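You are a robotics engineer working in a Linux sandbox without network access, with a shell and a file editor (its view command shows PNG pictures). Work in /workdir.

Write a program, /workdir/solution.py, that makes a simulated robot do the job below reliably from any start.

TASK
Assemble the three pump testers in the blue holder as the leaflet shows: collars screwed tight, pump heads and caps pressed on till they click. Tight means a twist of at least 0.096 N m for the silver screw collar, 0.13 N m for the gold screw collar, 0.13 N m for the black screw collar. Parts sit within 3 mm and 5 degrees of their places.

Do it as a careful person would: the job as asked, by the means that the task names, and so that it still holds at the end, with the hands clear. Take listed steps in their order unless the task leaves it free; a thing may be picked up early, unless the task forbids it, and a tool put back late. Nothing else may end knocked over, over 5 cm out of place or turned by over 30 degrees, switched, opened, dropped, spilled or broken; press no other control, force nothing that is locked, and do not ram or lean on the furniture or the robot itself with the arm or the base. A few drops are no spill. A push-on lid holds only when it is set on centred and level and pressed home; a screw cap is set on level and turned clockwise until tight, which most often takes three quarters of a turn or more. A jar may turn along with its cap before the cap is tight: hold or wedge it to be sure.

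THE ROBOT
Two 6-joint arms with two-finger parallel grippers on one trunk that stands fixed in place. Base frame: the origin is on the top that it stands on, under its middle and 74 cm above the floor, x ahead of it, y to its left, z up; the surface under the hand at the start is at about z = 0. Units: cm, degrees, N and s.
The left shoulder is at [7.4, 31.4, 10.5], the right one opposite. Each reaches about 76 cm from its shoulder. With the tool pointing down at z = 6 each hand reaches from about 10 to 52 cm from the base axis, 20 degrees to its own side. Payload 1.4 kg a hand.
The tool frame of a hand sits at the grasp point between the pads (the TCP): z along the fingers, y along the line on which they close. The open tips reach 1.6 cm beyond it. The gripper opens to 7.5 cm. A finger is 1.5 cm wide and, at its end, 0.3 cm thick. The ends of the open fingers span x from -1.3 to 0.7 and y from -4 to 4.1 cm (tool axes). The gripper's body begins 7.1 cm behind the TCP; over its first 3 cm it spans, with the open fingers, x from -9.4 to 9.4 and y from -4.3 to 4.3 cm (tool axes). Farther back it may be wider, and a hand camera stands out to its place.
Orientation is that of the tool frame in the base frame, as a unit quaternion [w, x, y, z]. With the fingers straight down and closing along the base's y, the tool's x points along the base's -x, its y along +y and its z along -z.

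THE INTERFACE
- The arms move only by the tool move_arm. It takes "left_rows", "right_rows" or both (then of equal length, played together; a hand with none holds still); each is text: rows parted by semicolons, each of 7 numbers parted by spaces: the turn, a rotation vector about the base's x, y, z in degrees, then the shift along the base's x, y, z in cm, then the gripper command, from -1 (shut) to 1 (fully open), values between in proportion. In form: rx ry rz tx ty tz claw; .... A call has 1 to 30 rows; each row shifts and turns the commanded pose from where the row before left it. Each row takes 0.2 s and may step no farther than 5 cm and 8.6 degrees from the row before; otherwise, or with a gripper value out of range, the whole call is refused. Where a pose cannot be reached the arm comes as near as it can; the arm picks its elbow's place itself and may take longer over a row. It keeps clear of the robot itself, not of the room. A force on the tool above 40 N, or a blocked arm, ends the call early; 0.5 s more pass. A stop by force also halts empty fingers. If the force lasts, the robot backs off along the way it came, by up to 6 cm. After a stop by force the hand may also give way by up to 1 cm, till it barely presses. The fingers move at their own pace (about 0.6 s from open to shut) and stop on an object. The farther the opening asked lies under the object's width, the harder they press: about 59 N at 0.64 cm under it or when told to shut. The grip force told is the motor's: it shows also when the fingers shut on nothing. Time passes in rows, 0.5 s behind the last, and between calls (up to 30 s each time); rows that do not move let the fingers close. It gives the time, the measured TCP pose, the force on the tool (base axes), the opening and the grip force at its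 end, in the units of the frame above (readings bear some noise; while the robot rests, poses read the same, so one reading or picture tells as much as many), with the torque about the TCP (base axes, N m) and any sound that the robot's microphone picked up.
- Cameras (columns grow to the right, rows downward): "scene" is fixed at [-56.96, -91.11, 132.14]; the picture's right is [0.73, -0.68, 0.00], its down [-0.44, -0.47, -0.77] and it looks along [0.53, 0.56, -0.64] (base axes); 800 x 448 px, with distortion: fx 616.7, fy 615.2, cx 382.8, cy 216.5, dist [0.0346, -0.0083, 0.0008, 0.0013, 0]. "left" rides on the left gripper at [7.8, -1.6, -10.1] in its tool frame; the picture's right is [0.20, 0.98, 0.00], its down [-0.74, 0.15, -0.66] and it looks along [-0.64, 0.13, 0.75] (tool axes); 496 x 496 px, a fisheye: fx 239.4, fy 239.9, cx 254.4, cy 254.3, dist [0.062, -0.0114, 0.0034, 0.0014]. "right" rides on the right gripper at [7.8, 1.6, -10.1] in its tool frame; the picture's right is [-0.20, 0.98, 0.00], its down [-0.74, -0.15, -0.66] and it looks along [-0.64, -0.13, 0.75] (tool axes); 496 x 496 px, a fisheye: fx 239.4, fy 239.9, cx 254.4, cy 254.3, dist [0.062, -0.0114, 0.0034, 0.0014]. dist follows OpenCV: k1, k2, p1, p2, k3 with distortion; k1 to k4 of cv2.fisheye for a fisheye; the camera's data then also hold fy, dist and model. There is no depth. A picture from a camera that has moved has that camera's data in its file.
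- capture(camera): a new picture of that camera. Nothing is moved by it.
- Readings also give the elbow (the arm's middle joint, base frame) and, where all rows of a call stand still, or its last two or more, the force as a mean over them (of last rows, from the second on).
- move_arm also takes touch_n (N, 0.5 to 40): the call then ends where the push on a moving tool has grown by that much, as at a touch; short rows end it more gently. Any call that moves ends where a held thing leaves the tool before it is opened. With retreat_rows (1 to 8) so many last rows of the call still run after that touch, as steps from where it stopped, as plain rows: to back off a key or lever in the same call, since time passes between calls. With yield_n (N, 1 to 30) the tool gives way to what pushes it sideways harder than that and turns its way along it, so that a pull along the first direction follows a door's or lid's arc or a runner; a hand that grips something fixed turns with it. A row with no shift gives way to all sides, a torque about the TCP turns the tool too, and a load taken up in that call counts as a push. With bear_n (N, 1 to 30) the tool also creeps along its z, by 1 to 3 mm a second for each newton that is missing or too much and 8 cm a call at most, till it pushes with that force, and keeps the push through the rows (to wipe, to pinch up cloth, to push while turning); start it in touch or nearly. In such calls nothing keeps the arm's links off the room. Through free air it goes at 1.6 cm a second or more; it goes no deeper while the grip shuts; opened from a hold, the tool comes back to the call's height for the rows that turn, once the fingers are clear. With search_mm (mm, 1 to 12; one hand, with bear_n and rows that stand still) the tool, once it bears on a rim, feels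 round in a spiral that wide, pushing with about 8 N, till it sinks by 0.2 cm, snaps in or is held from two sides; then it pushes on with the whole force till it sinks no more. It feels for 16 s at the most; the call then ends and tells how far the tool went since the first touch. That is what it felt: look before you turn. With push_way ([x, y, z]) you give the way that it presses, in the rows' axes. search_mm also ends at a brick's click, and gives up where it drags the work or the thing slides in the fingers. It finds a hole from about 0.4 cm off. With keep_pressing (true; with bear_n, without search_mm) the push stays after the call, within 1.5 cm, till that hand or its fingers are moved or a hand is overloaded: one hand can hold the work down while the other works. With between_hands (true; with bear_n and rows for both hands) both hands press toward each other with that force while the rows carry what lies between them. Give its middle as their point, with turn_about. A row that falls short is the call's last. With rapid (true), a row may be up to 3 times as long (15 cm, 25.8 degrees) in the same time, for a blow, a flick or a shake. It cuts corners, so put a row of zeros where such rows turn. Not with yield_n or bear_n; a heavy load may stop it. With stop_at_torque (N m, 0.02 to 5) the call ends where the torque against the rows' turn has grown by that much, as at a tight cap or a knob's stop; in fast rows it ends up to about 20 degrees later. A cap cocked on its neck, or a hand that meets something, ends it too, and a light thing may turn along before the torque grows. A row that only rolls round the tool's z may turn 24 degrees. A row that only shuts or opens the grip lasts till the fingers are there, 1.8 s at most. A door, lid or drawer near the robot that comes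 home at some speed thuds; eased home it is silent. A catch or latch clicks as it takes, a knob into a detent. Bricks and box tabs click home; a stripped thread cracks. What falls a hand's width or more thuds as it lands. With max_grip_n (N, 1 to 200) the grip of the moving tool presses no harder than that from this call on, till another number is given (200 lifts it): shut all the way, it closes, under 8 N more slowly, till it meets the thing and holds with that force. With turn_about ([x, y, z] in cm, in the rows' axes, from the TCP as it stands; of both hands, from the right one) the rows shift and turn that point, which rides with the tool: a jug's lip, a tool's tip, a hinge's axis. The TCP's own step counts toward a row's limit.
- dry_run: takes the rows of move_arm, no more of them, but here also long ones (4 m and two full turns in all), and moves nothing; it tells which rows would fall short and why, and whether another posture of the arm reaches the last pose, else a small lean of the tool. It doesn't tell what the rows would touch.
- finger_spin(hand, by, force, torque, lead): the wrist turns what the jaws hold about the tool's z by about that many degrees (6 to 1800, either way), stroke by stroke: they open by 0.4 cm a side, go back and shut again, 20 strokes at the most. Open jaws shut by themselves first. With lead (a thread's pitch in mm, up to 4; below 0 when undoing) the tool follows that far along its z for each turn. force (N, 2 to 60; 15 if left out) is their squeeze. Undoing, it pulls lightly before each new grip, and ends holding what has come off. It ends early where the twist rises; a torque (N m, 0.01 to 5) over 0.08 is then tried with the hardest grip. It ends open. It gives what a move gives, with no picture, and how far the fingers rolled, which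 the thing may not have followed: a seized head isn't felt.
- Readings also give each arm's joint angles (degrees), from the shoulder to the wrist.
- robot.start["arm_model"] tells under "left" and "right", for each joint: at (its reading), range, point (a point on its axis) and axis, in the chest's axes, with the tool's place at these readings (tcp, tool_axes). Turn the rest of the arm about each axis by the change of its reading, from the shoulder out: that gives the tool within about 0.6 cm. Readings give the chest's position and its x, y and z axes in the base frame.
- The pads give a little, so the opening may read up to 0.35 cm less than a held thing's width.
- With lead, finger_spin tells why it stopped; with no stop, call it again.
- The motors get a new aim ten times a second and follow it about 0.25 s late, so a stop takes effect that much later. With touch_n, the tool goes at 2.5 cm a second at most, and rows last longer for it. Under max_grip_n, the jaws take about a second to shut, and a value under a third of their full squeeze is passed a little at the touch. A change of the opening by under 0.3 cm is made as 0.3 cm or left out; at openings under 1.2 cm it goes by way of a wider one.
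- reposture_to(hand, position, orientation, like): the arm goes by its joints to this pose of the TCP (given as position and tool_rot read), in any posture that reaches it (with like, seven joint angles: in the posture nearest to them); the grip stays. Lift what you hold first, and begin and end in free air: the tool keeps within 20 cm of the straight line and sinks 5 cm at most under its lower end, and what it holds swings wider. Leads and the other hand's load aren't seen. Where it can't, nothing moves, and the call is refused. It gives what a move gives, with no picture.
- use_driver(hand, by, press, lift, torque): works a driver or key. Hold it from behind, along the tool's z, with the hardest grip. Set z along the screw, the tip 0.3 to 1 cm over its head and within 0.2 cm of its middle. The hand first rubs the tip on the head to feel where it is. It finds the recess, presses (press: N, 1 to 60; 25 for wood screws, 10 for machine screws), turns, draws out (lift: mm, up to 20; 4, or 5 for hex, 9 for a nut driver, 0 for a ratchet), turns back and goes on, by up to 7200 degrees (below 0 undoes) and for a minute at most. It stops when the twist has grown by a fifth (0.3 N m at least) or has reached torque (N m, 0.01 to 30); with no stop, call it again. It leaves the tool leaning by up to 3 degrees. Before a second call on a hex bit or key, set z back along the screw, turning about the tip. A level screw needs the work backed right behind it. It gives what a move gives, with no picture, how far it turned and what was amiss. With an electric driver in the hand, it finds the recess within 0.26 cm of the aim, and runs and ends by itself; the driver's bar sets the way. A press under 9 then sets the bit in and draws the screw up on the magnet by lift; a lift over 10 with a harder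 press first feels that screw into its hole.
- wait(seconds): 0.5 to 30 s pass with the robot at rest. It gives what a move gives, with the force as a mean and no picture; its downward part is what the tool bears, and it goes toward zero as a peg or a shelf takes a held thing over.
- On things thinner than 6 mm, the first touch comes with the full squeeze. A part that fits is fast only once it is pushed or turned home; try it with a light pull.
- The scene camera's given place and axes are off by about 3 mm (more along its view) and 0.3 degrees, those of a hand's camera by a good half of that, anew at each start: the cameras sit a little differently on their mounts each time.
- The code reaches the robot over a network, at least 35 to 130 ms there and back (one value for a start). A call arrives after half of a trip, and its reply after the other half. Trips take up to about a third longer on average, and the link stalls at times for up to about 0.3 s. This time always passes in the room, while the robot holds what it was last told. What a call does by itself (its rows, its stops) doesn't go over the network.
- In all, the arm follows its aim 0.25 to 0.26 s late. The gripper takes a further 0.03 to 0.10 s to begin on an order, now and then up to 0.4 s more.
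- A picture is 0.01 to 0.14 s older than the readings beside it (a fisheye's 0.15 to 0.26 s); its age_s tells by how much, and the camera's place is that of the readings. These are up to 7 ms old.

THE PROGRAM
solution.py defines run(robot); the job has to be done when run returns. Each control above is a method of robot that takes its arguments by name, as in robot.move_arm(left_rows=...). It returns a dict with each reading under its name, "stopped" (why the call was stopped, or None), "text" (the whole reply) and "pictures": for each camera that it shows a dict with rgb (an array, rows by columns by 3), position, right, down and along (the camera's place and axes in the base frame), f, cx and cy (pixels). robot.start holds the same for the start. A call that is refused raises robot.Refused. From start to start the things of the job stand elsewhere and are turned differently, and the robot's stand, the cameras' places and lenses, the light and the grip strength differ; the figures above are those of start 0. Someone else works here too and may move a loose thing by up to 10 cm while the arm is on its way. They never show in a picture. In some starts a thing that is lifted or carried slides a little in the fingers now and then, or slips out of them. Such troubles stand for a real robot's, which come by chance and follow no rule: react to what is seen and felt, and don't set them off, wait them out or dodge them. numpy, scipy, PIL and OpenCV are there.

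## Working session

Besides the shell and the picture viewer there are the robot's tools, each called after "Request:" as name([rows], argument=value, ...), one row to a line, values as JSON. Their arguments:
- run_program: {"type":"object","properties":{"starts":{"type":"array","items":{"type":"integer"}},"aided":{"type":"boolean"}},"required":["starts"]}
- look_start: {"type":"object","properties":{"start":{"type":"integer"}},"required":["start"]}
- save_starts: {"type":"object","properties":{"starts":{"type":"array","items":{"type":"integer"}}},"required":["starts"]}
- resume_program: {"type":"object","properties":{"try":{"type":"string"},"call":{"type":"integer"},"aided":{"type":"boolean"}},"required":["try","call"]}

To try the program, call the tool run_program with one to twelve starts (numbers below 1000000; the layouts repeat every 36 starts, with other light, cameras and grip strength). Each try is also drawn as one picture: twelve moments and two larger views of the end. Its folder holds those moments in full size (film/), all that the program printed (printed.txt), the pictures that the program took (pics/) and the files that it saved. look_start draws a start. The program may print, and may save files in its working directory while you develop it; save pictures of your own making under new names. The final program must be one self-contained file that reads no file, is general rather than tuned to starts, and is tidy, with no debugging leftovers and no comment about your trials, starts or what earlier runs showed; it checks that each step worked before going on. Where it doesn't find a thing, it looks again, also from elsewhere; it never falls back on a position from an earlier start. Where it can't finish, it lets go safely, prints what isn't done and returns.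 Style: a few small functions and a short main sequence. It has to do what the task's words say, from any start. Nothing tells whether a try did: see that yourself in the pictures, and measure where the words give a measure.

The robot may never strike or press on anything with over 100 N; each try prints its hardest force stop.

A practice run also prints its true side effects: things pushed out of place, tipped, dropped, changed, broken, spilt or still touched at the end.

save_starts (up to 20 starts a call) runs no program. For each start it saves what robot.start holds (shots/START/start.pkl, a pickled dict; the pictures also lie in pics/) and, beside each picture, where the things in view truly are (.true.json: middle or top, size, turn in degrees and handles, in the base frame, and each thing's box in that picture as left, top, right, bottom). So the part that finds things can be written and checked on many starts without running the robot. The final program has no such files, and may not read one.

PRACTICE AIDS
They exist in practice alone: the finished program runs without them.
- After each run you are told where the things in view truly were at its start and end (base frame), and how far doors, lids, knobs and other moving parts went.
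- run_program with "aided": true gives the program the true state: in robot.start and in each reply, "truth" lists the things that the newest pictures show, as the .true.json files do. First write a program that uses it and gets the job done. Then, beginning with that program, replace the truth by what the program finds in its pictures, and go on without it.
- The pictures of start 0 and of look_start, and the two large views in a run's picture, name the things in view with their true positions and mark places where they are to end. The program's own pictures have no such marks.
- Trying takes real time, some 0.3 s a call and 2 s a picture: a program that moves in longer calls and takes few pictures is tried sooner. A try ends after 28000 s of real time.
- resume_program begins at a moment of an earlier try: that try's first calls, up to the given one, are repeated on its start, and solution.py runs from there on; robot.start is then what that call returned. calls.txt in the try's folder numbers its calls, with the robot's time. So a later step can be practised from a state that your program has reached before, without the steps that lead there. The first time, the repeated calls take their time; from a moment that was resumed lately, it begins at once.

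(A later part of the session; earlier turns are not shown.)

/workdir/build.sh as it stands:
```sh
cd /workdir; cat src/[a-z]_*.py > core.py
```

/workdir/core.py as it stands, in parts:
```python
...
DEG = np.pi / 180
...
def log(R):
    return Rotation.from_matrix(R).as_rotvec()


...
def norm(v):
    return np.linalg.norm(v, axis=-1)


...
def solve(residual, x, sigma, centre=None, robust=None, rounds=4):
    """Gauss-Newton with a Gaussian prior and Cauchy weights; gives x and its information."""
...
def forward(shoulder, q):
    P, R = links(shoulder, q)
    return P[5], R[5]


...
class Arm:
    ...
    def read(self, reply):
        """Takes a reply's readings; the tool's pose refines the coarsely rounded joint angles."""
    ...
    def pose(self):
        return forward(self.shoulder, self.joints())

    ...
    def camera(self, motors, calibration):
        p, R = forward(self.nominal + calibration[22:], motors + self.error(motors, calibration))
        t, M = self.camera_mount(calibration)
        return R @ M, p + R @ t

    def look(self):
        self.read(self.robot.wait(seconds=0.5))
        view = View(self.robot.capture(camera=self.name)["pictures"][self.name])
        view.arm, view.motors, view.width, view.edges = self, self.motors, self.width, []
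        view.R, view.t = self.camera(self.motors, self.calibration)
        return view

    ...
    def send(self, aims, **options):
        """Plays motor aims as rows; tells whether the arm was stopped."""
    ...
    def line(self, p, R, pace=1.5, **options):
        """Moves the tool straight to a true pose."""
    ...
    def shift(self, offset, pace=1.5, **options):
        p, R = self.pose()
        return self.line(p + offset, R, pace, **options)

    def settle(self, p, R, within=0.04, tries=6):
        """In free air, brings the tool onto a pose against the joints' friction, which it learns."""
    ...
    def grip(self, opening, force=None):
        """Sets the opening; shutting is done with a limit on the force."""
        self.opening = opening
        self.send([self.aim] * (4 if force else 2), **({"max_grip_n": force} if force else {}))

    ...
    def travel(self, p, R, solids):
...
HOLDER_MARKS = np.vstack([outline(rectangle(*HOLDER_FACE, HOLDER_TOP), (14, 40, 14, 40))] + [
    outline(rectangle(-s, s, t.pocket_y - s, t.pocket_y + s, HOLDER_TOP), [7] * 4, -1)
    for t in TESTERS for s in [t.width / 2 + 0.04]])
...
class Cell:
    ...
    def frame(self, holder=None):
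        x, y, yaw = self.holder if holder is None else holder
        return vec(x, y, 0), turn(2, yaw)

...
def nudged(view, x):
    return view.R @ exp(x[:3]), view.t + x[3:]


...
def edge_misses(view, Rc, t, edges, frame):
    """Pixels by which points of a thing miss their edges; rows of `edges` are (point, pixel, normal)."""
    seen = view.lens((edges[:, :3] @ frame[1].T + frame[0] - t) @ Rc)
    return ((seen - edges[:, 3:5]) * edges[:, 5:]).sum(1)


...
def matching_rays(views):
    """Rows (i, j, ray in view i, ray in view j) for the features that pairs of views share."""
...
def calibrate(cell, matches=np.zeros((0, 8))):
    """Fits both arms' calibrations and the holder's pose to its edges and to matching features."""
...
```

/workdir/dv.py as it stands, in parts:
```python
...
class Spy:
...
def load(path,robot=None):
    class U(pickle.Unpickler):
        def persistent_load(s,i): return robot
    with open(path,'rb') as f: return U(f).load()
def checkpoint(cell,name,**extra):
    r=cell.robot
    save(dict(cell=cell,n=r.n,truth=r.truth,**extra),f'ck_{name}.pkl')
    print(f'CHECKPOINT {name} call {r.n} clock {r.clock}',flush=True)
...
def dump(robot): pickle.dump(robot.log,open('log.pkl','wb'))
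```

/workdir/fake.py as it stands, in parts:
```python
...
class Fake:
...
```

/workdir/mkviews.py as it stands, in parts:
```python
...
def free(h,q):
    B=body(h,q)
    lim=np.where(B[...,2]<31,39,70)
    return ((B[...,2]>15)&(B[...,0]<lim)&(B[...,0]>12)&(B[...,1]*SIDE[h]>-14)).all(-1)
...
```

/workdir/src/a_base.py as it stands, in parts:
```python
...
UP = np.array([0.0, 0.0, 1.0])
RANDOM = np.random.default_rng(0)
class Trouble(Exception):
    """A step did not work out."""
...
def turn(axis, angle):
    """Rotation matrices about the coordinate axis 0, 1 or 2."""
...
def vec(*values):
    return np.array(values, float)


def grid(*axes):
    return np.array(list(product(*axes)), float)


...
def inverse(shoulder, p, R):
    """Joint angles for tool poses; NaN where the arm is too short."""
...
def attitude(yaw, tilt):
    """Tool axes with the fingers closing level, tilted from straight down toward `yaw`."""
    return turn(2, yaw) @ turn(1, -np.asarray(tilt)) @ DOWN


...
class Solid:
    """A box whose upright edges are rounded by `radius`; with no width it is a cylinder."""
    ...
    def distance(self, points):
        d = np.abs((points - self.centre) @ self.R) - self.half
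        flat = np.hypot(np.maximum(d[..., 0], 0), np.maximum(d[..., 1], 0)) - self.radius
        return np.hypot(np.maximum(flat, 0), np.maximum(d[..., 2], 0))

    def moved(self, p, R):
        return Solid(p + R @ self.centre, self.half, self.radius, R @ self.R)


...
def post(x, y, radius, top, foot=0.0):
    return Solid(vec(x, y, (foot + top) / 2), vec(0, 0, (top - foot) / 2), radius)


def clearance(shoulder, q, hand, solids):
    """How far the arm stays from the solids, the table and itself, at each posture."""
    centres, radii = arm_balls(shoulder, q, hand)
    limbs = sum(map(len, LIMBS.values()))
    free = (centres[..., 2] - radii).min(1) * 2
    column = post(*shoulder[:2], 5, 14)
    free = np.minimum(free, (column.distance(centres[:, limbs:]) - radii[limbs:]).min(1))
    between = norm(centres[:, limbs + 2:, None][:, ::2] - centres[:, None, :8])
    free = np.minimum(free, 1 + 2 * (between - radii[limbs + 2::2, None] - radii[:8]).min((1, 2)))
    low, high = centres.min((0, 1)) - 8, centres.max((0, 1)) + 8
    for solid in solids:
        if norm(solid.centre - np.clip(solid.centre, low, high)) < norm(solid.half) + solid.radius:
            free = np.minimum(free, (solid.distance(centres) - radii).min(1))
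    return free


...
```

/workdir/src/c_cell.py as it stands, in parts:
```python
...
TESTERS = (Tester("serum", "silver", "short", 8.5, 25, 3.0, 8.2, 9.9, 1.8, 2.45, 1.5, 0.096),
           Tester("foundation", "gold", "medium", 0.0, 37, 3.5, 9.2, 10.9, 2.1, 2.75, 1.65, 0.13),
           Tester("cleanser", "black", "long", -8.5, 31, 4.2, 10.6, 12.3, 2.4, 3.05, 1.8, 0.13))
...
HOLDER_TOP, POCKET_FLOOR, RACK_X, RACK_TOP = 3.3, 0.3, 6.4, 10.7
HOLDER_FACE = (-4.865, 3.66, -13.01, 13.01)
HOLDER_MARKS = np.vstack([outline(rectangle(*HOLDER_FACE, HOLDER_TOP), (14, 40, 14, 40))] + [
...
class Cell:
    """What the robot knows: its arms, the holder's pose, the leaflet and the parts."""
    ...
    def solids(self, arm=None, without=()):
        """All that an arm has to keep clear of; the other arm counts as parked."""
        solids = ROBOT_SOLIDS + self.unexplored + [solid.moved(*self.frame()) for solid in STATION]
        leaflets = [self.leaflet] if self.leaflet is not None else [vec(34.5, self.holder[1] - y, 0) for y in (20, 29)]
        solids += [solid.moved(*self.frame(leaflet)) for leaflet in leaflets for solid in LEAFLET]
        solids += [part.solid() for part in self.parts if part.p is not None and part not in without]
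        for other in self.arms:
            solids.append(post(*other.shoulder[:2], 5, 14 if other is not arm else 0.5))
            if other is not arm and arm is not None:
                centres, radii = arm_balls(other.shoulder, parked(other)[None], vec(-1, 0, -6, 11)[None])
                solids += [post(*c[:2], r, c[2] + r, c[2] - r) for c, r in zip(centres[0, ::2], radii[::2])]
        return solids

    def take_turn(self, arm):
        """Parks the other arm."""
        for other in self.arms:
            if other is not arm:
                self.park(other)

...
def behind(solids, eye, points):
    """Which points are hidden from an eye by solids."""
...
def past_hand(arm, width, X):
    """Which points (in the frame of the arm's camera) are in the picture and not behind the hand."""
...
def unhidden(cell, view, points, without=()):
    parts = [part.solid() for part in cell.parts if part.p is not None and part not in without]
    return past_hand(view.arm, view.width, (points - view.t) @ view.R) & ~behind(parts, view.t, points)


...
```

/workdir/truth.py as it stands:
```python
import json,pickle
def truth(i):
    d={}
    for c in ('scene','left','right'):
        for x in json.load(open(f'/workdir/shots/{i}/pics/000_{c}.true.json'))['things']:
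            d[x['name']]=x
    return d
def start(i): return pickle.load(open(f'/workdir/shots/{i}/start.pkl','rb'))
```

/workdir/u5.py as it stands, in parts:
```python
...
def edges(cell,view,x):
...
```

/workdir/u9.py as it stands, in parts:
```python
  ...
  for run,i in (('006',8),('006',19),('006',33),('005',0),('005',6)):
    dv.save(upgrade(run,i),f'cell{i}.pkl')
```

```bash
cd /workdir; cat > u10.py <<'EOF'
import dv,core,time,pickle
from core import *
np.set_printoptions(linewidth=200,suppress=True,precision=3)
cells=[dv.load(f'cell{i}.pkl') for i in (8,19,33,0,6)]
group=np.repeat(np.arange(16),[14,40,14,40]+[7]*12)
for cell in cells:
    V=[v for v in cell.views if len(v.edges)]
    for v in V:
        k=norm(v.edges[:,None,:3]-HOLDER_MARKS[:,0]).argmin(1); v.k_=k
    def res(x):
        o=[]
        for n,v in enumerate(V):
            e=v.edges.copy(); g=group[v.k_]
            e[:,:3]+=HOLDER_MARKS[v.k_,2]*x[g][:,None]; e[:,2]+=x[16+g]
            y=x[33+6*n:39+6*n]
            Rc,t=nudged(v,y)
            o.append(edge_misses(v,Rc,t,e,cell.frame())/0.3+x[32]/0.3)
        return np.concatenate(o)
    for zs in (1e-6,0.2):
        S=np.r_[[0.2]*16,[zs]*16,0.3,np.tile(np.repeat([0.08*DEG,0.04],3),len(V))]
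        x,H=solve(res,np.zeros(len(S)),S,robust=2,rounds=3)
        print(round(res(x).std()*.3,3),'in',x[:16],'px',x[32]); 
        if zs>.1: print('      z',x[16:32])
EOF
python3 u10.py
```

```text
0.171 in [ 0.042 -0.009 -0.043  0.12  -0.028  0.076  0.078 -0.058 -0.008  0.077  0.047 -0.063  0.009  0.079  0.044 -0.064] px -0.10375949499101074
0.153 in [0.046 0.04  0.008 0.045 0.025 0.025 0.053 0.035 0.034 0.025 0.031 0.034 0.033 0.028 0.043 0.034] px -0.2114815916327853
      z [ 0.021 -0.031 -0.015  0.102 -0.006  0.023  0.002  0.057  0.017  0.027  0.021  0.065  0.038  0.021  0.043  0.071]
0.18 in [-0.018  0.013 -0.004  0.074  0.014  0.049  0.034 -0.03   0.043  0.048 -0.001 -0.034  0.065  0.05  -0.019 -0.029] px -0.09087997863456014
0.169 in [ 0.02  -0.004  0.019  0.042  0.028  0.036  0.038  0.016  0.042  0.043  0.017  0.009  0.05   0.055  0.013  0.019] px -0.17645005745557138
      z [ 0.013 -0.065  0.031  0.051  0.041  0.011  0.04   0.028  0.034 -0.001  0.044  0.024  0.029 -0.016  0.043  0.031]
0.25 in [-0.004 -0.009 -0.046  0.095 -0.039  0.054  0.05  -0.095 -0.008  0.035  0.022 -0.097  0.022  0.044  0.01  -0.085] px -0.03085516865801249
0.228 in [ 0.019 -0.003  0.013  0.036  0.013  0.017  0.018 -0.001  0.025  0.022  0.007 -0.014  0.029  0.031  0.013  0.001] px -0.11476225477883353
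      z [ 0.063 -0.06   0.033  0.088  0.047  0.017  0.042  0.076  0.056 -0.012  0.054  0.056  0.063 -0.016  0.074  0.068]
0.219 in [-0.033 -0.018 -0.031  0.066 -0.008  0.027  0.013 -0.069  0.013  0.035 -0.014 -0.065  0.04   0.045 -0.022 -0.052] px 0.017440943934645563
0.191 in [ 0.009  0.01   0.01   0.     0.016 -0.027  0.009  0.036  0.018  0.003  0.     0.037  0.028  0.02   0.006  0.043] px -0.08527766949374667
      z [ 0.024 -0.042  0.05   0.121  0.057  0.05   0.054  0.099  0.049  0.012  0.061  0.109  0.039 -0.005  0.063  0.106]
0.257 in [-0.07  -0.018  0.031  0.108  0.057  0.086 -0.008 -0.083  0.092  0.084 -0.055 -0.082  0.105  0.075 -0.065 -0.074] px -0.10011308348740543
0.232 in [ 0.021 -0.019  0.062  0.033  0.055  0.047  0.002  0.001  0.043  0.056  0.005 -0.002  0.038  0.053  0.019  0.009] px -0.1894619778089845
      z [ 0.005 -0.095  0.093  0.109  0.106  0.007  0.099  0.047  0.072 -0.017  0.069  0.044  0.022 -0.03   0.04   0.051]
```

```bash
cd /workdir; python3 - <<'EOF'
s=open('/workdir/src/c_cell.py').read()
s=s.replace("HOLDER_FACE = (-4.865, 3.66, -13.01, 13.01)","HOLDER_FACE = (-4.83, 3.61, -13.02, 13.02)")
s=s.replace("solids += [part.solid() for part in self.parts if part.p is not None and part not in without]","solids += self.part_solids(without)")
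s=s.replace('''    def take_turn(''','''    def part_solids(self, without=()):
        return [solid for part in self.parts if part.p is not None and part not in without for solid in part.solids()]

    def take_turn(''')
s=s.replace('''    parts = [part.solid() for part in cell.parts if part.p is not None and part not in without]
    return past_hand(view.arm, view.width, (points - view.t) @ view.R) & ~behind(parts, view.t, points)''','''    clear = past_hand(view.arm, view.width, (points - view.t) @ view.R)
    return clear & ~behind(cell.part_solids(without), view.t, points)''')
open('/workdir/src/c_cell.py','w').write(s)
s=open('/workdir/src/a_base.py').read()
s=s.replace("free = (centres[..., 2] - radii).min(1) * 2","free = ((centres[..., 2] - radii) * np.where(radii < 0.5, 5, 1.4)).min(1)")
open('/workdir/src/a_base.py','w').write(s)
EOF
cat > src/d_parts.py <<'EOF'


# ---------------------------------------------------------------- the parts

KINDS = ("bottle", "pump", "collar", "head", "cap")
NECK_HEIGHT, FLANGE = 1.7, 0.15


@dataclass(eq=False)
class Part:
    """A part with its pose: z runs up its axis from its seat, x points to its label or nozzle."""
    kind: str
    tester: Tester
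    p: np.ndarray = None
    R: np.ndarray = None

    def __str__(self):
        return f"{self.tester.bottle} {self.kind}"

    def sections(self):
        """Rows (radius, bottom, top) up the axis; a bottle's first is square."""
        t = self.tester
        return {"bottle": [(t.width / 2, 0, t.height - NECK_HEIGHT), (t.neck / 2, t.height - NECK_HEIGHT, t.height)],
                "pump": [(0.15, 2.7 - t.pump_length, -2), (0.5, -2, 0), (t.neck / 2 - 0.05, 0, FLANGE),
                         (0.57, FLANGE, 1.5), (0.25, 1.5, 2.7)],
                "collar": [(t.collar / 2 + 0.15, 0, 0.5), (t.collar / 2, 0.5, 1.8)],
                "head": [(t.head / 2, 0, 1.6)],
                "cap": [(t.collar / 2 + 0.22, 0, 5)]}[self.kind]

    def solids(self):
        solids = [post(0, 0, r, top, foot) for r, foot, top in self.sections()]
        if self.kind == "bottle":
            solids[0] = Solid(solids[0].centre, solids[0].half + solids[0].radius * vec(1, 1, 0))
        return [solid.moved(self.p, self.R) for solid in solids]

    def balls(self):
        """Balls (x, y, z, radius) in the part's own frame that cover it."""
        wide = 1.3 if self.kind == "bottle" else 1
        return np.array([(0, 0, z, r * wide) for r, foot, top in self.sections()
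                         for z in np.linspace(foot + 0.6 * r, top - 0.3 * r, int((top - foot) / 1.2) + 1)])

    @property
    def hold_height(self):
        return {"bottle": self.tester.height - NECK_HEIGHT - 1.2, "pump": 1.1, "collar": 1.3, "head": 1.1, "cap": 3.6}[self.kind]

    @property
    def hold_width(self):
        return 2 * max(r for r, foot, top in self.sections() if foot <= self.hold_height <= top)

    def seat(self, cell):
        """Its pose in the finished tester."""
        t = self.tester
        mouth = POCKET_FLOOR + t.height
        z = {"bottle": POCKET_FLOOR, "pump": mouth, "collar": mouth - 1.4, "head": mouth + 2.1, "cap": mouth - 0.9}[self.kind]
        p, R = cell.frame()
        return p + R @ vec(0, t.pocket_y, z), R @ turn(2, np.pi)

    @property
    def depth(self):
        """How far it has to be lifted off its seat to come free."""
        return {"bottle": 3.0, "pump": self.tester.pump_length - 2.7, "collar": 4.1, "head": 0.6, "cap": 4.6}[self.kind]

    def in_rack(self, cell):
        p, R = cell.frame()
        return p + R @ vec(RACK_X, self.tester.rack_y, RACK_TOP), R
EOF
cat > src/f_plan.py <<'EOF'


# ---------------------------------------------------------------- planning grasps

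GRIP = vec(0, 0, 0.9)
SPINS = np.arange(0, 360, 15) * DEG
PITCHES = np.arange(-10, 76, 5) * DEG
BEST_PITCH = {"bottle": 15, "pump": 30, "collar": 10, "head": 12, "cap": 60}


@dataclass
class Move:
    """One carry: the arm, its hold on the part where it lies and where it goes, and that place."""
    arm: Arm
    pitch: float
    spin: float
    goal_spin: float
    goal: tuple


def tool_pose(part, pose, spin, pitch):
    """The tool's pose when it holds a part."""
    p, R = pose
    tool = R @ attitude(spin, pitch)
    return p + R[:, 2] * part.hold_height - tool @ GRIP, tool


def hold_scores(cell, part, pose, rise):
    """How good each hold (arm, spin, pitch) is at a pose and up to `rise` above it; below 0: no good."""
    spin, pitch = grid(SPINS, PITCHES).T
    p, R = tool_pose(part, pose, spin, pitch)
    possible = (np.abs(R[:, 2, 1]) < 0.05) & ((part.kind != "bottle") | (np.cos(4 * spin) > 0.99))
    liking = 1 - 0.012 * np.abs(pitch / DEG - BEST_PITCH[part.kind])
    stack = [other for other in cell.parts if other is part or (
        other.tester is part.tester and other.p is not None and norm((other.p - pose[0])[:2]) < 1)]
    scores = []
    for arm in cell.arms:
        hand, solids = arm.hand(part.hold_width + 1.6, np.zeros((0, 4))), cell.solids(arm, stack)
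        slack = np.min([arm.slack(inverse(arm.shoulder, p + UP * z, R)) for z in (-0.5, rise / 2, rise)], 0)
        score = np.where(possible, np.minimum(0.3 + slack / (9 * DEG), 1) * (slack > 0), 0)
        for z in (0, rise / 2, rise):
            left = score > 0
            score[left] = np.minimum(score[left], (arm.room(p[left] + UP * z, R[left], hand, solids) - 0.3) / 1.5)
        scores.append(score * liking)
    return np.reshape(scores, (2, len(SPINS), len(PITCHES)))


def best_move(cell, here, there, goal, keyed):
    """The score and the move for the best hold that suits two places."""
    both = np.minimum(here, there) if keyed else np.minimum(here.max(1), there.max(1))[:, None]
    arm, spin, pitch = np.unravel_index(both.argmax(), both.shape)
    spins = (spin, spin) if keyed else (here[arm, :, pitch].argmax(), there[arm, :, pitch].argmax())
    return both.max(), Move(cell.arms[arm], PITCHES[pitch], SPINS[spins[0]], SPINS[spins[1]], goal)


def free_spots(cell, part, count):
    """Poses on the bare table, well away from all else, in which a part can be set down."""
    spots = RANDOM.uniform((14, -55, 1), (42, 55, 1), (40 * count, 3))
    room = np.min([solid.distance(spots) for solid in cell.solids(None, [part])], 0)
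    turns = turn(2, RANDOM.uniform(0, 2 * np.pi, count))
    return [(vec(*spot[:2], part.p[2]), R @ part.R) for spot, R in zip(spots[room > 6.5], turns)]


def plan(cell, part, keyed):
    """The next move that takes a part to its seat, or to a spot on the table on the way there."""
    seat = part.seat(cell)
    here = hold_scores(cell, part, (part.p, part.R), part.depth + 1.2 if part.kind == "pump" else 4)
    there = hold_scores(cell, part, seat, part.depth + 1.2)
    score, move = best_move(cell, here, there, seat, keyed)
    if score < 0.4 and part.kind != "pump":
        spots = free_spots(cell, part, 50)
        scores = [hold_scores(cell, part, spot, 4) for spot in spots]
        last = [best_move(cell, at, there, seat, keyed)[0] for at in scores]
        for at, spot, direct in zip(scores, spots, last):
            onward = max(min(best_move(cell, at, after, seat, keyed)[0], end) for after, end in zip(scores, last))
            first, option = best_move(cell, here, at, spot, keyed)
            value = max(0.5 * min(first, direct), 0.25 * min(first, onward))
            if value > score:
                score, move = value, option
    if score <= 0:
        raise Trouble(f"no way to take hold of the {part}")
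    move.score = score
    return move
EOF
sh build.sh
cat > aid.py <<'EOF'
from core import *
NAMES={}
for t in TESTERS:
    NAMES.update({('bottle',t):f'{t.bottle} tester bottle',('pump',t):f'{t.pump} dip tube pump',('collar',t):f'{t.colour} screw collar',('head',t):f'{t.colour} pump head',('cap',t):f'{t.colour} rimmed cap'})
def name(part): return NAMES[part.kind,part.tester]
def true_holder(T): return vec(*T['short dip tube pump']['centre'][:2],0)-vec(6.4,25,0)
def regauge(cell,T):
    h=true_holder(T); d=h[:2]-cell.holder[:2]
    cell.holder[:2]+=d
    for a in cell.arms: a.calibration[22:24]+=d
    for v in cell.views: v.R,v.t=v.arm.camera(v.motors,v.arm.calibration)
def set_part(part,x,capyaw=None):
    c=np.array(x['centre'],float); part.R=turn(2,x['yaw']*DEG); part.p=vec(c[0],c[1],0)
    if part.kind=='pump': part.p[2]=RACK_TOP
    if part.kind=='cap':
        part.R=turn(2,x['yaw']*DEG if capyaw is None else capyaw)@turn(1,np.pi/2); part.p=vec(c[0],c[1],part.sections()[0][0])-2.5*part.R[:,2]
def fill(cell,T):
    cell.parts=[Part(k,t) for k in KINDS for t in TESTERS]
    for p in cell.parts:
        if name(p) in T: set_part(p,T[name(p)])
    if 'tester leaflet' in T:
        x=T['tester leaflet']; yaw=(x['yaw']+90)*DEG
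        cell.leaflet=vec(x['centre'][0]-9.6*np.cos(yaw),x['centre'][1]-9.6*np.sin(yaw),yaw)
    cell.unexplored=[]
EOF
cat > u11.py <<'EOF'
import time,core,sys,aid
from fake import *
from truth import truth
for i in map(int,sys.argv[1:]):
    r=Fake(i); cell=Cell(r); T=truth(i)
    if 'short dip tube pump' not in T: print(i,'no truth'); continue
    cell.holder=aid.true_holder(T); aid.fill(cell,T); t0=time.time(); line=[]
    for part in cell.parts:
        if part.p is None: line.append('?'); continue
        s=''
        try:
            for k in range(4):
                m=plan(cell,part,part.kind in('bottle','head')); part.p,part.R=m.goal
                s+=f'{m.arm.name[0]}{m.pitch/DEG:.0f}:{m.score:.2f}'
                if norm(part.p-part.seat(cell)[0])<.1: break
                s+='>'
        except Trouble: s+='FAIL'; part.p,part.R=part.seat(cell)
        line.append(s)
    print(i,cell.holder[:2],' | '.join(' '.join(line[k:k+3]) for k in range(0,15,3)),round(time.time()-t0),flush=True)
EOF
export OMP_NUM_THREADS=1 OPENBLAS_NUM_THREADS=1; python3 u11.py $(seq 0 2 35) > a.txt & python3 u11.py $(seq 1 2 35) > b.txt; wait; sort -n a.txt b.txt
```

```text
0 [31.6 18. ] l20:0.73 l15:1.00 l15:1.00 | l70:0.00 l75:0.01 l75:0.01 | l10:0.93 l25:0.82 l10:1.00 | l5:0.88 l5:0.88 l10:0.84 | l60:1.00 FAIL FAIL 3
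1 [31.6 18. ] r30:0.40>l15:0.79 l15:1.00 l15:1.00 | l70:0.00 l75:0.01 l75:0.01 | l30:0.76 l10:0.96 l10:1.00 | ? l5:0.88 l10:0.84 | FAIL l60:1.00 r60:1.00 3
2 [31.6 18. ] l15:0.79 FAIL l15:1.00 | l70:0.00 l75:0.01 l75:0.01 | l10:1.00 l10:1.00 r25:0.82 | l10:0.84 l5:0.88 l25:0.54 | FAIL l60:1.00 FAIL 4
3 [31.6 18. ] l15:0.79 r15:0.50>l15:1.00 l20:0.94 | l70:0.00 l75:0.01 l75:0.01 | l10:0.65 l10:1.00 l10:1.00 | l-10:0.65 l5:0.88 l10:0.84 | FAIL FAIL r60:1.00 4
4 [31.6 18. ] l15:0.79 l0:0.67 l15:1.00 | l70:0.00 l75:0.01 l75:0.01 | l15:0.94 l20:0.88 l10:0.16 | l5:0.88 l-10:0.33>l5:0.88 l-10:0.60 | l65:0.94 l65:0.94 r55:0.32 8
5 [ 31.6 -22. ] ? r15:1.00 FAIL | l75:0.01 r75:0.01 l75:0.01 | FAIL r10:1.00 r10:0.66 | r5:0.88 r5:0.88 r10:0.84 | FAIL FAIL r60:1.00 6
6 [26.6 13. ] l15:0.79 l65:0.00>r-10:0.41 l15:1.00 | l70:0.00 l75:0.01 l75:0.01 | l15:0.94 l10:1.00 l10:1.00 | l25:0.08>l5:0.88 l0:0.59 l-5:0.27>l10:0.84 | FAIL l50:0.67 FAIL 10
7 [ 31.6 -22. ] r15:0.79 r15:1.00 r15:1.00 | l75:0.01 r75:0.01 l75:0.01 | r10:1.00 r10:1.00 r10:1.00 | r30:0.07>r5:0.88 r-10:0.50 r10:0.84 | l75:0.40 r75:0.37 FAIL 6
8 [31.6 -2. ] r15:0.79 r15:1.00 r15:1.00 | r75:0.01 l75:0.01 l75:0.01 | r15:0.94 r10:0.80 r10:1.00 | l-10:0.39 l10:0.61 l25:0.54 | l65:0.92 r75:0.40 FAIL 5
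9 [ 31.6 -12. ] ? r15:1.00 r15:1.00 | l75:0.01 l75:0.01 l75:0.01 | r10:1.00 r10:1.00 r10:1.00 | l20:0.61 r25:0.54 r30:0.44 | l75:0.82 l60:1.00 FAIL 2
10 [31.6  8. ] l40:0.53 l15:1.00 r15:1.00 | l75:0.01 l75:0.01 l75:0.01 | l10:1.00 r20:0.88 l15:0.94 | l5:0.88 l5:0.55 l15:0.71 | FAIL FAIL FAIL 4
11 no truth
12 [ 31.6 -12. ] r15:0.79 r15:1.00 r15:1.00 | l75:0.01 l75:0.01 l75:0.01 | r10:1.00 r10:1.00 r10:1.00 | ? r10:0.44 r20:0.63 | r75:0.82 FAIL ? 2
13 [31.6 18. ] l15:0.79 l40:0.70 l15:0.98 | l70:0.00 l75:0.01 l75:0.01 | FAIL l5:0.94 FAIL | l20:0.31>l5:0.88 l30:0.47 l10:0.84 | FAIL l60:1.00 FAIL 11
14 [31.6  8. ] r45:0.48 r20:0.78 r10:0.94 | l75:0.01 l75:0.01 l75:0.01 | l10:1.00 r20:0.88 l15:0.94 | l5:0.88 l10:0.84 l15:0.74 | FAIL FAIL r60:1.00 3
15 [31.6 13. ] r40:0.53 r15:0.50>l15:1.00 l20:0.88 | l75:0.01 l75:0.01 l75:0.01 | l10:1.00 r30:0.76 l15:0.94 | l10:0.84 l10:0.84 FAIL | l60:1.00 l60:1.00 l60:1.00 5
16 [31.6  8. ] r30:0.62 r15:1.00 r15:1.00 | l75:0.01 l75:0.01 ? | l10:1.00 r20:0.88 r15:0.94 | l5:0.88 l10:0.84 r15:0.74 | l60:1.00 FAIL FAIL 3
17 [31.6 -2. ] r20:0.45 r20:0.94 r0:0.66 | r75:0.01 l75:0.01 l75:0.01 | r15:0.94 r10:1.00 r10:1.00 | l5:0.88 l10:0.58 l30:0.47 | l75:0.63 l75:0.49 FAIL 2
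18 [31.6 18. ] l15:0.79 r35:0.45 r20:0.94 | l70:0.00 l75:0.01 l75:0.01 | l40:0.36 l10:1.00 r25:0.82 | l20:0.28 l5:0.88 l10:0.64 | FAIL FAIL FAIL 9
19 [31.6 13. ] l20:0.73 r25:0.88 r15:1.00 | l75:0.01 l75:0.01 l75:0.01 | l10:1.00 l30:0.76 l15:0.94 | l5:0.88 l5:0.88 l10:0.84 | FAIL l60:1.00 FAIL 3
20 [31.6  8. ] r15:0.40>l15:0.79 r20:0.93 l15:1.00 | l75:0.01 l75:0.01 l75:0.01 | r35:0.70 l10:1.00 l15:0.94 | l5:0.88 l10:0.84 l15:0.74 | l60:0.98 l60:0.39 r65:0.15 4
21 no truth
22 [31.6  8. ] r45:0.48 r15:1.00 l15:1.00 | l75:0.01 l75:0.01 l75:0.01 | r35:0.70 l15:0.94 r15:0.94 | l5:0.88 l5:0.69 l15:0.74 | l60:1.00 l60:1.00 r65:0.94 2
23 [ 31.6 -12. ] r15:0.79 r15:1.00 r15:1.00 | l75:0.01 l75:0.01 l75:0.01 | r10:1.00 r10:1.00 r20:0.88 | l15:0.74 l30:0.42 r10:0.75 | r75:0.54 l70:0.88 FAIL 2
24 no truth
25 [31.6 18. ] l-10:0.34>l15:0.79 l25:0.88 l15:1.00 | l70:0.00 l75:0.01 l75:0.01 | FAIL l25:0.82 r25:0.82 | l5:0.88 l5:0.88 l-10:0.35 | l60:0.59 l75:0.12 FAIL 9
26 [31.6 18. ] l15:0.79 l15:1.00 l15:1.00 | l70:0.00 l75:0.01 l75:0.01 | l25:0.82 l10:1.00 l15:0.94 | l-10:0.16>l5:0.88 l5:0.88 l10:0.84 | FAIL FAIL l60:1.00 6
27 [31.6  8. ] r30:0.62 l15:1.00 r15:1.00 | l75:0.01 l75:0.01 l75:0.01 | l10:1.00 r20:0.88 r25:0.66 | l5:0.88 l10:0.84 l15:0.74 | r70:0.28 FAIL FAIL 4
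28 [31.6  8. ] l15:0.79 r15:0.93 r15:1.00 | l70:0.00 l75:0.01 l75:0.01 | l10:1.00 l20:0.88 r15:0.94 | l-10:0.22>l5:0.88 l15:0.74 l-10:0.33>l15:0.74 | FAIL FAIL FAIL 9
29 [ 31.6 -12. ] r15:0.79 r5:0.88 r10:0.87 | l75:0.01 l75:0.01 l75:0.01 | r10:1.00 r10:1.00 r10:1.00 | r10:0.84 r5:0.88 r10:0.84 | l70:0.87 l55:0.90 FAIL 2
30 [31.6  8. ] r45:0.12>r30:0.62 r15:1.00 r15:0.50>r15:1.00 | l75:0.01 l75:0.01 ? | l10:1.00 l20:0.88 r15:0.94 | l5:0.88 l-5:0.77 r20:0.12 | FAIL l75:0.77 FAIL 7
31 [31.6 18. ] l25:0.68 l15:1.00 l15:1.00 | l70:0.00 l75:0.01 l75:0.01 | FAIL l-10:0.68 FAIL | l5:0.88 l10:0.76 l-10:0.04>l10:0.84 | l70:0.50 l75:0.31 r60:1.00 10
32 [31.6 18. ] FAIL r55:0.43 l15:1.00 | l70:0.00 l75:0.01 l75:0.01 | l10:0.95 FAIL r45:0.04 | l10:0.84 l10:0.75 l10:0.81 | l70:0.18 FAIL FAIL 10
33 [31.6 -2. ] l15:0.79 r15:1.00 r15:1.00 | r75:0.01 l75:0.01 l75:0.01 | r15:0.94 r10:1.00 r10:1.00 | FAIL l15:0.74 r10:0.84 | l60:1.00 FAIL r60:1.00 5
34 [ 31.6 -22. ] r-5:0.56 r15:1.00 r15:1.00 | l75:0.01 r75:0.01 l75:0.01 | r10:1.00 r10:1.00 r10:1.00 | r5:0.88 l5:0.44>r5:0.88 l45:0.11>r5:0.46 | l60:1.00 FAIL r70:0.88 8
35 [26.6 13. ] r-5:0.38>l15:0.79 l15:1.00 l15:1.00 | l70:0.00 l75:0.01 l75:0.01 | l10:0.95 l10:1.00 l10:1.00 | l5:0.88 l-10:0.06>l5:0.88 l30:0.02>l-10:0.65 | FAIL l60:1.00 FAIL 9
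```

```bash
cd /workdir; cat > xp.py <<'EOF'
from core import *
import dv,aid,traceback,sys
from truth import truth
np.set_printoptions(linewidth=200,suppress=True,precision=2)
def show(arm,tag,p=None,R=None):
    P,Q=arm.pose(); r=arm.reply
    print(f'{tag} [{arm.robot.n}] p',P,*(('err',P-p,'rot',log(Q@R.T)/DEG) if p is not None else ()),'aim-m',forward(arm.nominal,arm.aim)[0]-forward(arm.nominal,arm.motors)[0],'F',arm.force,'M',arm.moment,'w',arm.width,r[arm.name+'_finger_force'],flush=True)
def snap(cell,arm,tag,part=None):
    v=arm.look(); cell.shots.append((tag,cell.robot.n,v))
    x=cell.robot.truth.get(aid.name(part)) if part else None
    print('   snap',tag,cell.robot.n,*((x['centre'],x['yaw'],x['tilt'],x['foot_top_z'],'old' if x['n']!=cell.robot.n else '') if x else ()),flush=True)
    return v
def carried(arm,part,hold):
    p,R=arm.pose(); return p+R@hold[0],R@hold[1]
def xpick(cell,part,move,force,rise):
    arm=move.arm; cell.take_turn(arm)
    p,R=tool_pose(part,(part.p,part.R),move.spin,move.pitch)
    arm.opening=part.hold_width+1.6
    top=max(s[2] for s in part.sections())-part.hold_height+0.7+1 if part.kind!='cap' else 4
    arm.travel(p+UP*top,R,cell.solids(arm)); show(arm,'hover',p+UP*top,R)
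    arm.settle(p+UP*top,R); show(arm,'settled',p+UP*top,R); snap(cell,arm,f'{part} over',part)
    arm.line(p+UP*0.3,R); show(arm,'down',p+UP*.3,R)
    arm.settle(p,R); show(arm,'settled',p,R); snap(cell,arm,f'{part} at',part)
    arm.grip(0,force); show(arm,'gripped',p,R); snap(cell,arm,f'{part} gripped',part)
    P,Q=arm.pose(); t=(part.p-P)@Q; t[1]=0; hold=(t,Q.T@part.R)
    b=part.balls(); arm.load=np.c_[b[:,:3]@hold[1].T+hold[0],b[:,3]]
    arm.line(P+UP*rise,Q); show(arm,'lifted',P+UP*rise,Q); snap(cell,arm,f'{part} lifted',part)
    print('   believed',carried(arm,part,hold)[0])
    part.p=None
    return hold
def goal_pose(part,move,hold):
    R=move.goal[1]@attitude(move.goal_spin,move.pitch)
    return move.goal[0]-R@hold[0],R
def xhover(cell,part,move,hold,up):
    arm=move.arm; p,R=goal_pose(part,move,hold)
    arm.travel(p+UP*(up+0.6),R,cell.solids(arm)); show(arm,'hover',p+UP*(up+.6),R)
    arm.settle(p+UP*up,R); show(arm,'settled',p+UP*up,R); snap(cell,arm,f'{part} hover',part)
    return p,R
def xrelease(cell,part,move,up=4):
    arm=move.arm; arm.grip(part.hold_width+1.6); arm.load=np.zeros((0,4)); show(arm,'released'); part.p,part.R=move.goal
    arm.shift(UP*up); show(arm,'up'); snap(cell,arm,f'{part} done',part)
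def guard(f):
    def run(robot):
        robot=dv.Spy(robot)
        try: f(robot)
        except Exception: traceback.print_exc(file=sys.stdout)
        finally: dv.dump(robot)
    return run
EOF
cat > solution.py <<'EOF'
import sys;sys.path.insert(0,'/workdir')
from xp import *
@guard
def run(robot):
    cell=dv.load('/workdir/cell8.pkl',robot); robot.n=110; T=truth(8); cell.shots=[]
    calibrate(cell,matching_rays(cell.views)); aid.regauge(cell,T); aid.fill(cell,T); cell.views=[]
    for k,part in enumerate(cell.parts[:3]):
        move=plan(cell,part,True); arm=move.arm; print(part,arm.name,move.pitch/DEG,move.goal_spin/DEG,move.score)
        hold=xpick(cell,part,move,20,3)
        p,R=xhover(cell,part,move,hold,3.4)
        if k==0:
            for z in (2.8,2.2,1.2,0.3,0):
                arm.line(p+UP*z,R,pace=0.4); show(arm,f'z{z}',p+UP*z,R)
        elif k==1:
            arm.send([arm.aim]*3,bear_n=6,search_mm=4,push_way=[0,0,-1]); show(arm,'search',p,R)
            arm.send([arm.aim]*3); show(arm,'zero',p,R)
        else:
            arm.settle(p+vec(0.2,0.15,3.4),R);show(arm,'off',p,R)
            arm.send([arm.aim]*3,bear_n=6,search_mm=4,push_way=[0,0,-1]); show(arm,'search',p,R)
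            arm.send([arm.aim]*3); show(arm,'zero',p,R)
        snap(cell,arm,f'{part} in',part)
        xrelease(cell,part,move)
    dv.checkpoint(cell,'bottles')
EOF
tail -3 runs/006_start8/calls.txt
```

```text
108 159.9 s move_arm
109 161.0 s wait
110 161.1 s capture
```

Request:
resume_program(try="006_start8", call=110, aided=true)

```text
start 8: the program ran to its end; ended at 161 s after 0 calls; force stops 0; side effects: none; picture: runs/007_start8/film.png
truly, at the start (base frame, cm): serum tester bottle middle [23.7, -30.2, 4.1], turned 106.0 degrees; short dip tube pump middle [38.0, 23.0, 8.5], turned -90.0 degrees; foundation tester bottle middle [24.4, -15.4, 4.6], turned 154.0 degrees; medium dip tube pump middle [38.0, 35.0, 8.0], turned -90.0 degrees; cleanser tester bottle middle [16.4, -46.8, 5.3], turned 94.0 degrees; long dip tube pump middle [38.0, 29.0, 7.3], turned -90.0 degrees; silver screw collar middle [19.0, -36.6, 0.9], turned 144.0 degrees; silver pump head middle [13.8, 33.4, 0.8], turned 65.0 degrees; silver rimmed cap middle [21.6, 14.8, 1.4], turned -132.0 degrees; gold screw collar middle [40.0, -10.9, 0.9], turned 102.0 degrees; gold pump head middle [13.1, 21.5, 0.8], turned 108.0 degrees; gold rimmed cap middle [14.9, 0.9, 1.6], turned -13.0 degrees; black screw collar middle [15.9, -11.7, 0.9], turned -18.0 degrees; black pump head middle [23.4, 32.3, 0.8], turned -111.0 degrees; black rimmed cap middle [31.9, -39.1, 1.8], turned 144.0 degrees; tester leaflet middle [54.1, -23.4, 13.3], turned -90.0 degrees
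truly, at the end (base frame, cm): serum tester bottle middle [23.7, -30.2, 4.1], turned 106.0 degrees; short dip tube pump middle [38.0, 23.0, 8.5], turned -90.0 degrees; foundation tester bottle middle [24.4, -15.4, 4.6], turned 154.0 degrees; medium dip tube pump middle [38.0, 35.0, 8.0], turned -90.0 degrees; cleanser tester bottle middle [16.4, -46.8, 5.3], turned 94.0 degrees; long dip tube pump middle [38.0, 29.0, 7.3], turned -90.0 degrees; silver screw collar middle [19.0, -36.6, 0.9], turned 144.0 degrees; silver pump head middle [13.8, 33.4, 0.8], turned 65.0 degrees; silver rimmed cap middle [21.6, 14.8, 1.4], turned -132.0 degrees; gold screw collar middle [40.0, -10.9, 0.9], turned 102.0 degrees; gold pump head middle [13.1, 21.5, 0.8], turned 108.0 degrees; gold rimmed cap middle [14.9, 0.9, 1.6], turned -13.0 degrees; black screw collar middle [15.9, -11.7, 0.9], turned -18.0 degrees; black pump head middle [23.4, 32.3, 0.8], turned -111.0 degrees; black rimmed cap middle [31.9, -39.1, 1.8], turned 144.0 degrees; tester leaflet middle [54.1, -23.4, 13.3], turned -90.0 degrees
serum bottle right 14.999999999999998 180.0 0.794537173419275
Traceback (most recent call last):
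  File "/workdir/xp.py", line 45, in run
    try: f(robot)
         ~^^^^^^^
  File "solution.py", line 9, in run
    hold=xpick(cell,part,move,20,3)
  File "/workdir/xp.py", line 20, in xpick
    arm.travel(p+UP*top,R,cell.solids(arm)); show(arm,'hover',p+UP*top,R)
    ~~~~~~~~~~^^^^^^^^^^^^^^^^^^^^^^^^^^^^^
  File "/workdir/core.py", line 506, in travel
    if self.play(np.clip(self.to_motors(path), LOWEST, HIGHEST), 3.5 if margin > 2 else 2):
       ~~~~~~~~~^^^^^^^^^^^^^^^^^^^^^^^^^^^^^^^^^^^^^^^^^^^^^^^^^^^^^^^^^^^^^^^^^^^^^^^^^^
  File "/workdir/core.py", line 413, in play
    return self.send(np.vstack([rows] + [path[-1]] * rest), **options)
           ~~~~~~~~~^^^^^^^^^^^^^^^^^^^^^^^^^^^^^^^^^^^^^^^^^^^^^^^^^^
  File "/workdir/core.py", line 397, in send
    self.read(self.robot.move_arm(**{self.name + "_rows": ";".join(rows[i:i + 30])}, **options))
              ^^^^^^^^^^^^^^^^^^^
AttributeError: 'NoneType' object has no attribute 'move_arm'
```

```bash
cd /workdir; sed -i "s/robot.n=110; T=truth(8)/robot.n=110; cell.robot=cell.arms[0].robot=cell.arms[1].robot=robot; T=truth(8)/" solution.py
```

```text
(no output)
```

Request:
resume_program(try="006_start8", call=110, aided=true)

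```text
start 8: the program ran to its end; ended at 275 s after 81 calls; force stops 0; side effects: none; picture: runs/008_start8/film.png
truly, at the start (base frame, cm): serum tester bottle middle [23.7, -30.2, 4.1], turned 106.0 degrees; short dip tube pump middle [38.0, 23.0, 8.5], turned -90.0 degrees; foundation tester bottle middle [24.4, -15.4, 4.6], turned 154.0 degrees; medium dip tube pump middle [38.0, 35.0, 8.0], turned -90.0 degrees; cleanser tester bottle middle [16.4, -46.8, 5.3], turned 94.0 degrees; long dip tube pump middle [38.0, 29.0, 7.3], turned -90.0 degrees; silver screw collar middle [19.0, -36.6, 0.9], turned 144.0 degrees; silver pump head middle [13.8, 33.4, 0.8], turned 65.0 degrees; silver rimmed cap middle [21.6, 14.8, 1.4], turned -132.0 degrees; gold screw collar middle [40.0, -10.9, 0.9], turned 102.0 degrees; gold pump head middle [13.1, 21.5, 0.8], turned 108.0 degrees; gold rimmed cap middle [14.9, 0.9, 1.6], turned -13.0 degrees; black screw collar middle [15.9, -11.7, 0.9], turned -18.0 degrees; black pump head middle [23.4, 32.3, 0.8], turned -111.0 degrees; black rimmed cap middle [31.9, -39.1, 1.8], turned 144.0 degrees; tester leaflet middle [54.1, -23.4, 13.3], turned -90.0 degrees
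truly, at the end (base frame, cm): serum tester bottle middle [28.8, 6.6, 4.7], turned 0.0 degrees; short dip tube pump middle [38.0, 23.0, 8.5], turned -90.0 degrees; foundation tester bottle middle [31.6, -2.0, 5.2], turned -179.0 degrees; medium dip tube pump middle [38.0, 35.0, 8.0], turned -90.0 degrees; long dip tube pump middle [38.0, 29.0, 7.3], turned -90.0 degrees; silver screw collar middle [19.0, -36.6, 0.9], turned 144.0 degrees; silver pump head middle [13.8, 33.4, 0.8], turned 65.0 degrees; gold screw collar middle [40.0, -10.9, 0.9], turned 102.0 degrees; gold pump head middle [13.1, 21.5, 0.8], turned 108.0 degrees; black screw collar middle [15.9, -11.7, 0.9], turned -18.0 degrees; black pump head middle [23.4, 32.3, 0.8], turned -111.0 degrees; black rimmed cap middle [31.9, -39.1, 1.8], turned 144.0 degrees; tester leaflet middle [54.1, -23.4, 13.3], turned -90.0 degrees; carton leaflet middle [50.6, 21.0, 13.3], turned 90.0 degrees; brown shipping carton back top flap middle [70.1, 4.5, 1.1], turned to 0.0 degrees (shut 90.0, open 0.0); brown shipping carton front top flap middle [70.1, -10.5, 0.2], turned to 0.0 degrees (shut 90.0, open 0.0)
truly, parts that move: brown shipping carton back top flap turns from 90 (shut) to 0 (open) degrees: 0 at the start, 0 to 0 on the way, 0 at the end; brown shipping carton front top flap turns from 90 (shut) to 0 (open) degrees: 0 at the start, 0 to 0 on the way, 0 at the end
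17 -15.3    7.17] err [-0.02 -0.   -0.  ] rot [-0.13 -0.    0.32] aim-m [ 0.25  0.04 -0.01] F [ 0.7 -1.3 -1.6] M [0.01 0.01 0.01] w 5.08 0.0
   snap foundation bottle at 168 [24.4, -15.4, 4.6] 154.0 0 [0.0, 9.2] 
gripped [169] p [ 24.21 -15.32   7.17] err [ 0.01 -0.02  0.01] rot [-0.04  0.01  0.08] aim-m [ 0.21  0.06 -0.02] F [-0.3 -0.4 -0.4] M [ 0.01  0.01 -0.02] w 3.5 18.0
   snap foundation bottle gripped 171 [24.4, -15.5, 4.6] 154.0 1 [0.0, 9.2] 
lifted [172] p [ 24.29 -15.27   9.85] err [ 0.09  0.05 -0.32] rot [-0.28  0.33  0.12] aim-m [ 0.18 -0.05  0.77] F [ 1.1 -0.1 -2.7] M [ 0.05 -0.06  0.02] w 3.5 18.1
   snap foundation bottle lifted 174 [24.4, -15.4, 7.3] 154.0 0 [2.7, 11.9] 
   believed [ 24.44 -15.4    2.68]
hover [175] p [31.33 -2.45 11.3 ] err [-0.06 -0.45 -0.18] rot [-0.87  0.27 -0.72] aim-m [0.06 0.46 0.21] F [-2.9 -2.8 -3. ] M [-0.03  0.03 -0.04] w 3.5 18.0
settled [181] p [31.41 -2.06 10.77] err [ 0.02 -0.06 -0.1 ] rot [-0.15  0.07  0.08] aim-m [0.12 0.25 0.98] F [ 2.3  0.2 -2.2] M [ 0.04 -0.01 -0.02] w 3.5 17.8
   snap foundation bottle hover 183 [31.6, -2.1, 8.2] 180.0 0 [3.6, 12.8] 
  [184 268.2s] {'bear_n': 6, 'search_mm': 4, 'push_way': [0, 0, -1]} the right tool went since the first touch: [0.08, -0.06, 0.01] | stopped: None
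search [184] p [31.54 -2.21  7.61] err [ 0.15 -0.21  0.13] rot [ 1.67 -0.83  1.03] aim-m [-0.04  0.4   4.09] F [0.2 1.9 6.9] M [-0.28  0.02 -0.05] w 3.5 17.6
zero [185] p [31.54 -2.21  7.61] err [ 0.15 -0.21  0.13] rot [ 1.67 -0.83  1.03] aim-m [-0.04  0.4   4.09] F [-0.2  2.4  8. ] M [-0.28  0.03 -0.09] w 3.5 17.8
   snap foundation bottle in 187 [31.7, -2.1, 5.3] -179.0 2 [0.6, 9.9] 
released [188] p [31.58 -2.18  7.04] aim-m [-0.08  0.37  4.66] F [0.  1.1 1.9] M [-0.05  0.08 -0.02] w 5.08 0.0
up [189] p [31.82 -2.61  5.87] aim-m [-0.13  0.62  6.15] F [-0.7 -0.3 -1.1] M [ 0.01 -0.03 -0.05] w 5.08 0.0
   snap foundation bottle done 191 [31.6, -2.0, 5.2] -179.0 0 [0.6, 9.8] 
cleanser bottle right 14.999999999999998 180.0 1.0
Traceback (most recent call last):
  File "/workdir/xp.py", line 45, in run
    try: f(robot)
         ~^^^^^^^
  File "solution.py", line 9, in run
    hold=xpick(cell,part,move,20,3)
  File "/workdir/xp.py", line 20, in xpick
    arm.travel(p+UP*top,R,cell.solids(arm)); show(arm,'hover',p+UP*top,R)
    ~~~~~~~~~~^^^^^^^^^^^^^^^^^^^^^^^^^^^^^
  File "/workdir/core.py", line 509, in travel
    raise Trouble(f"no free way for the {self.name} arm")
core.Trouble: no free way for the right arm
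```

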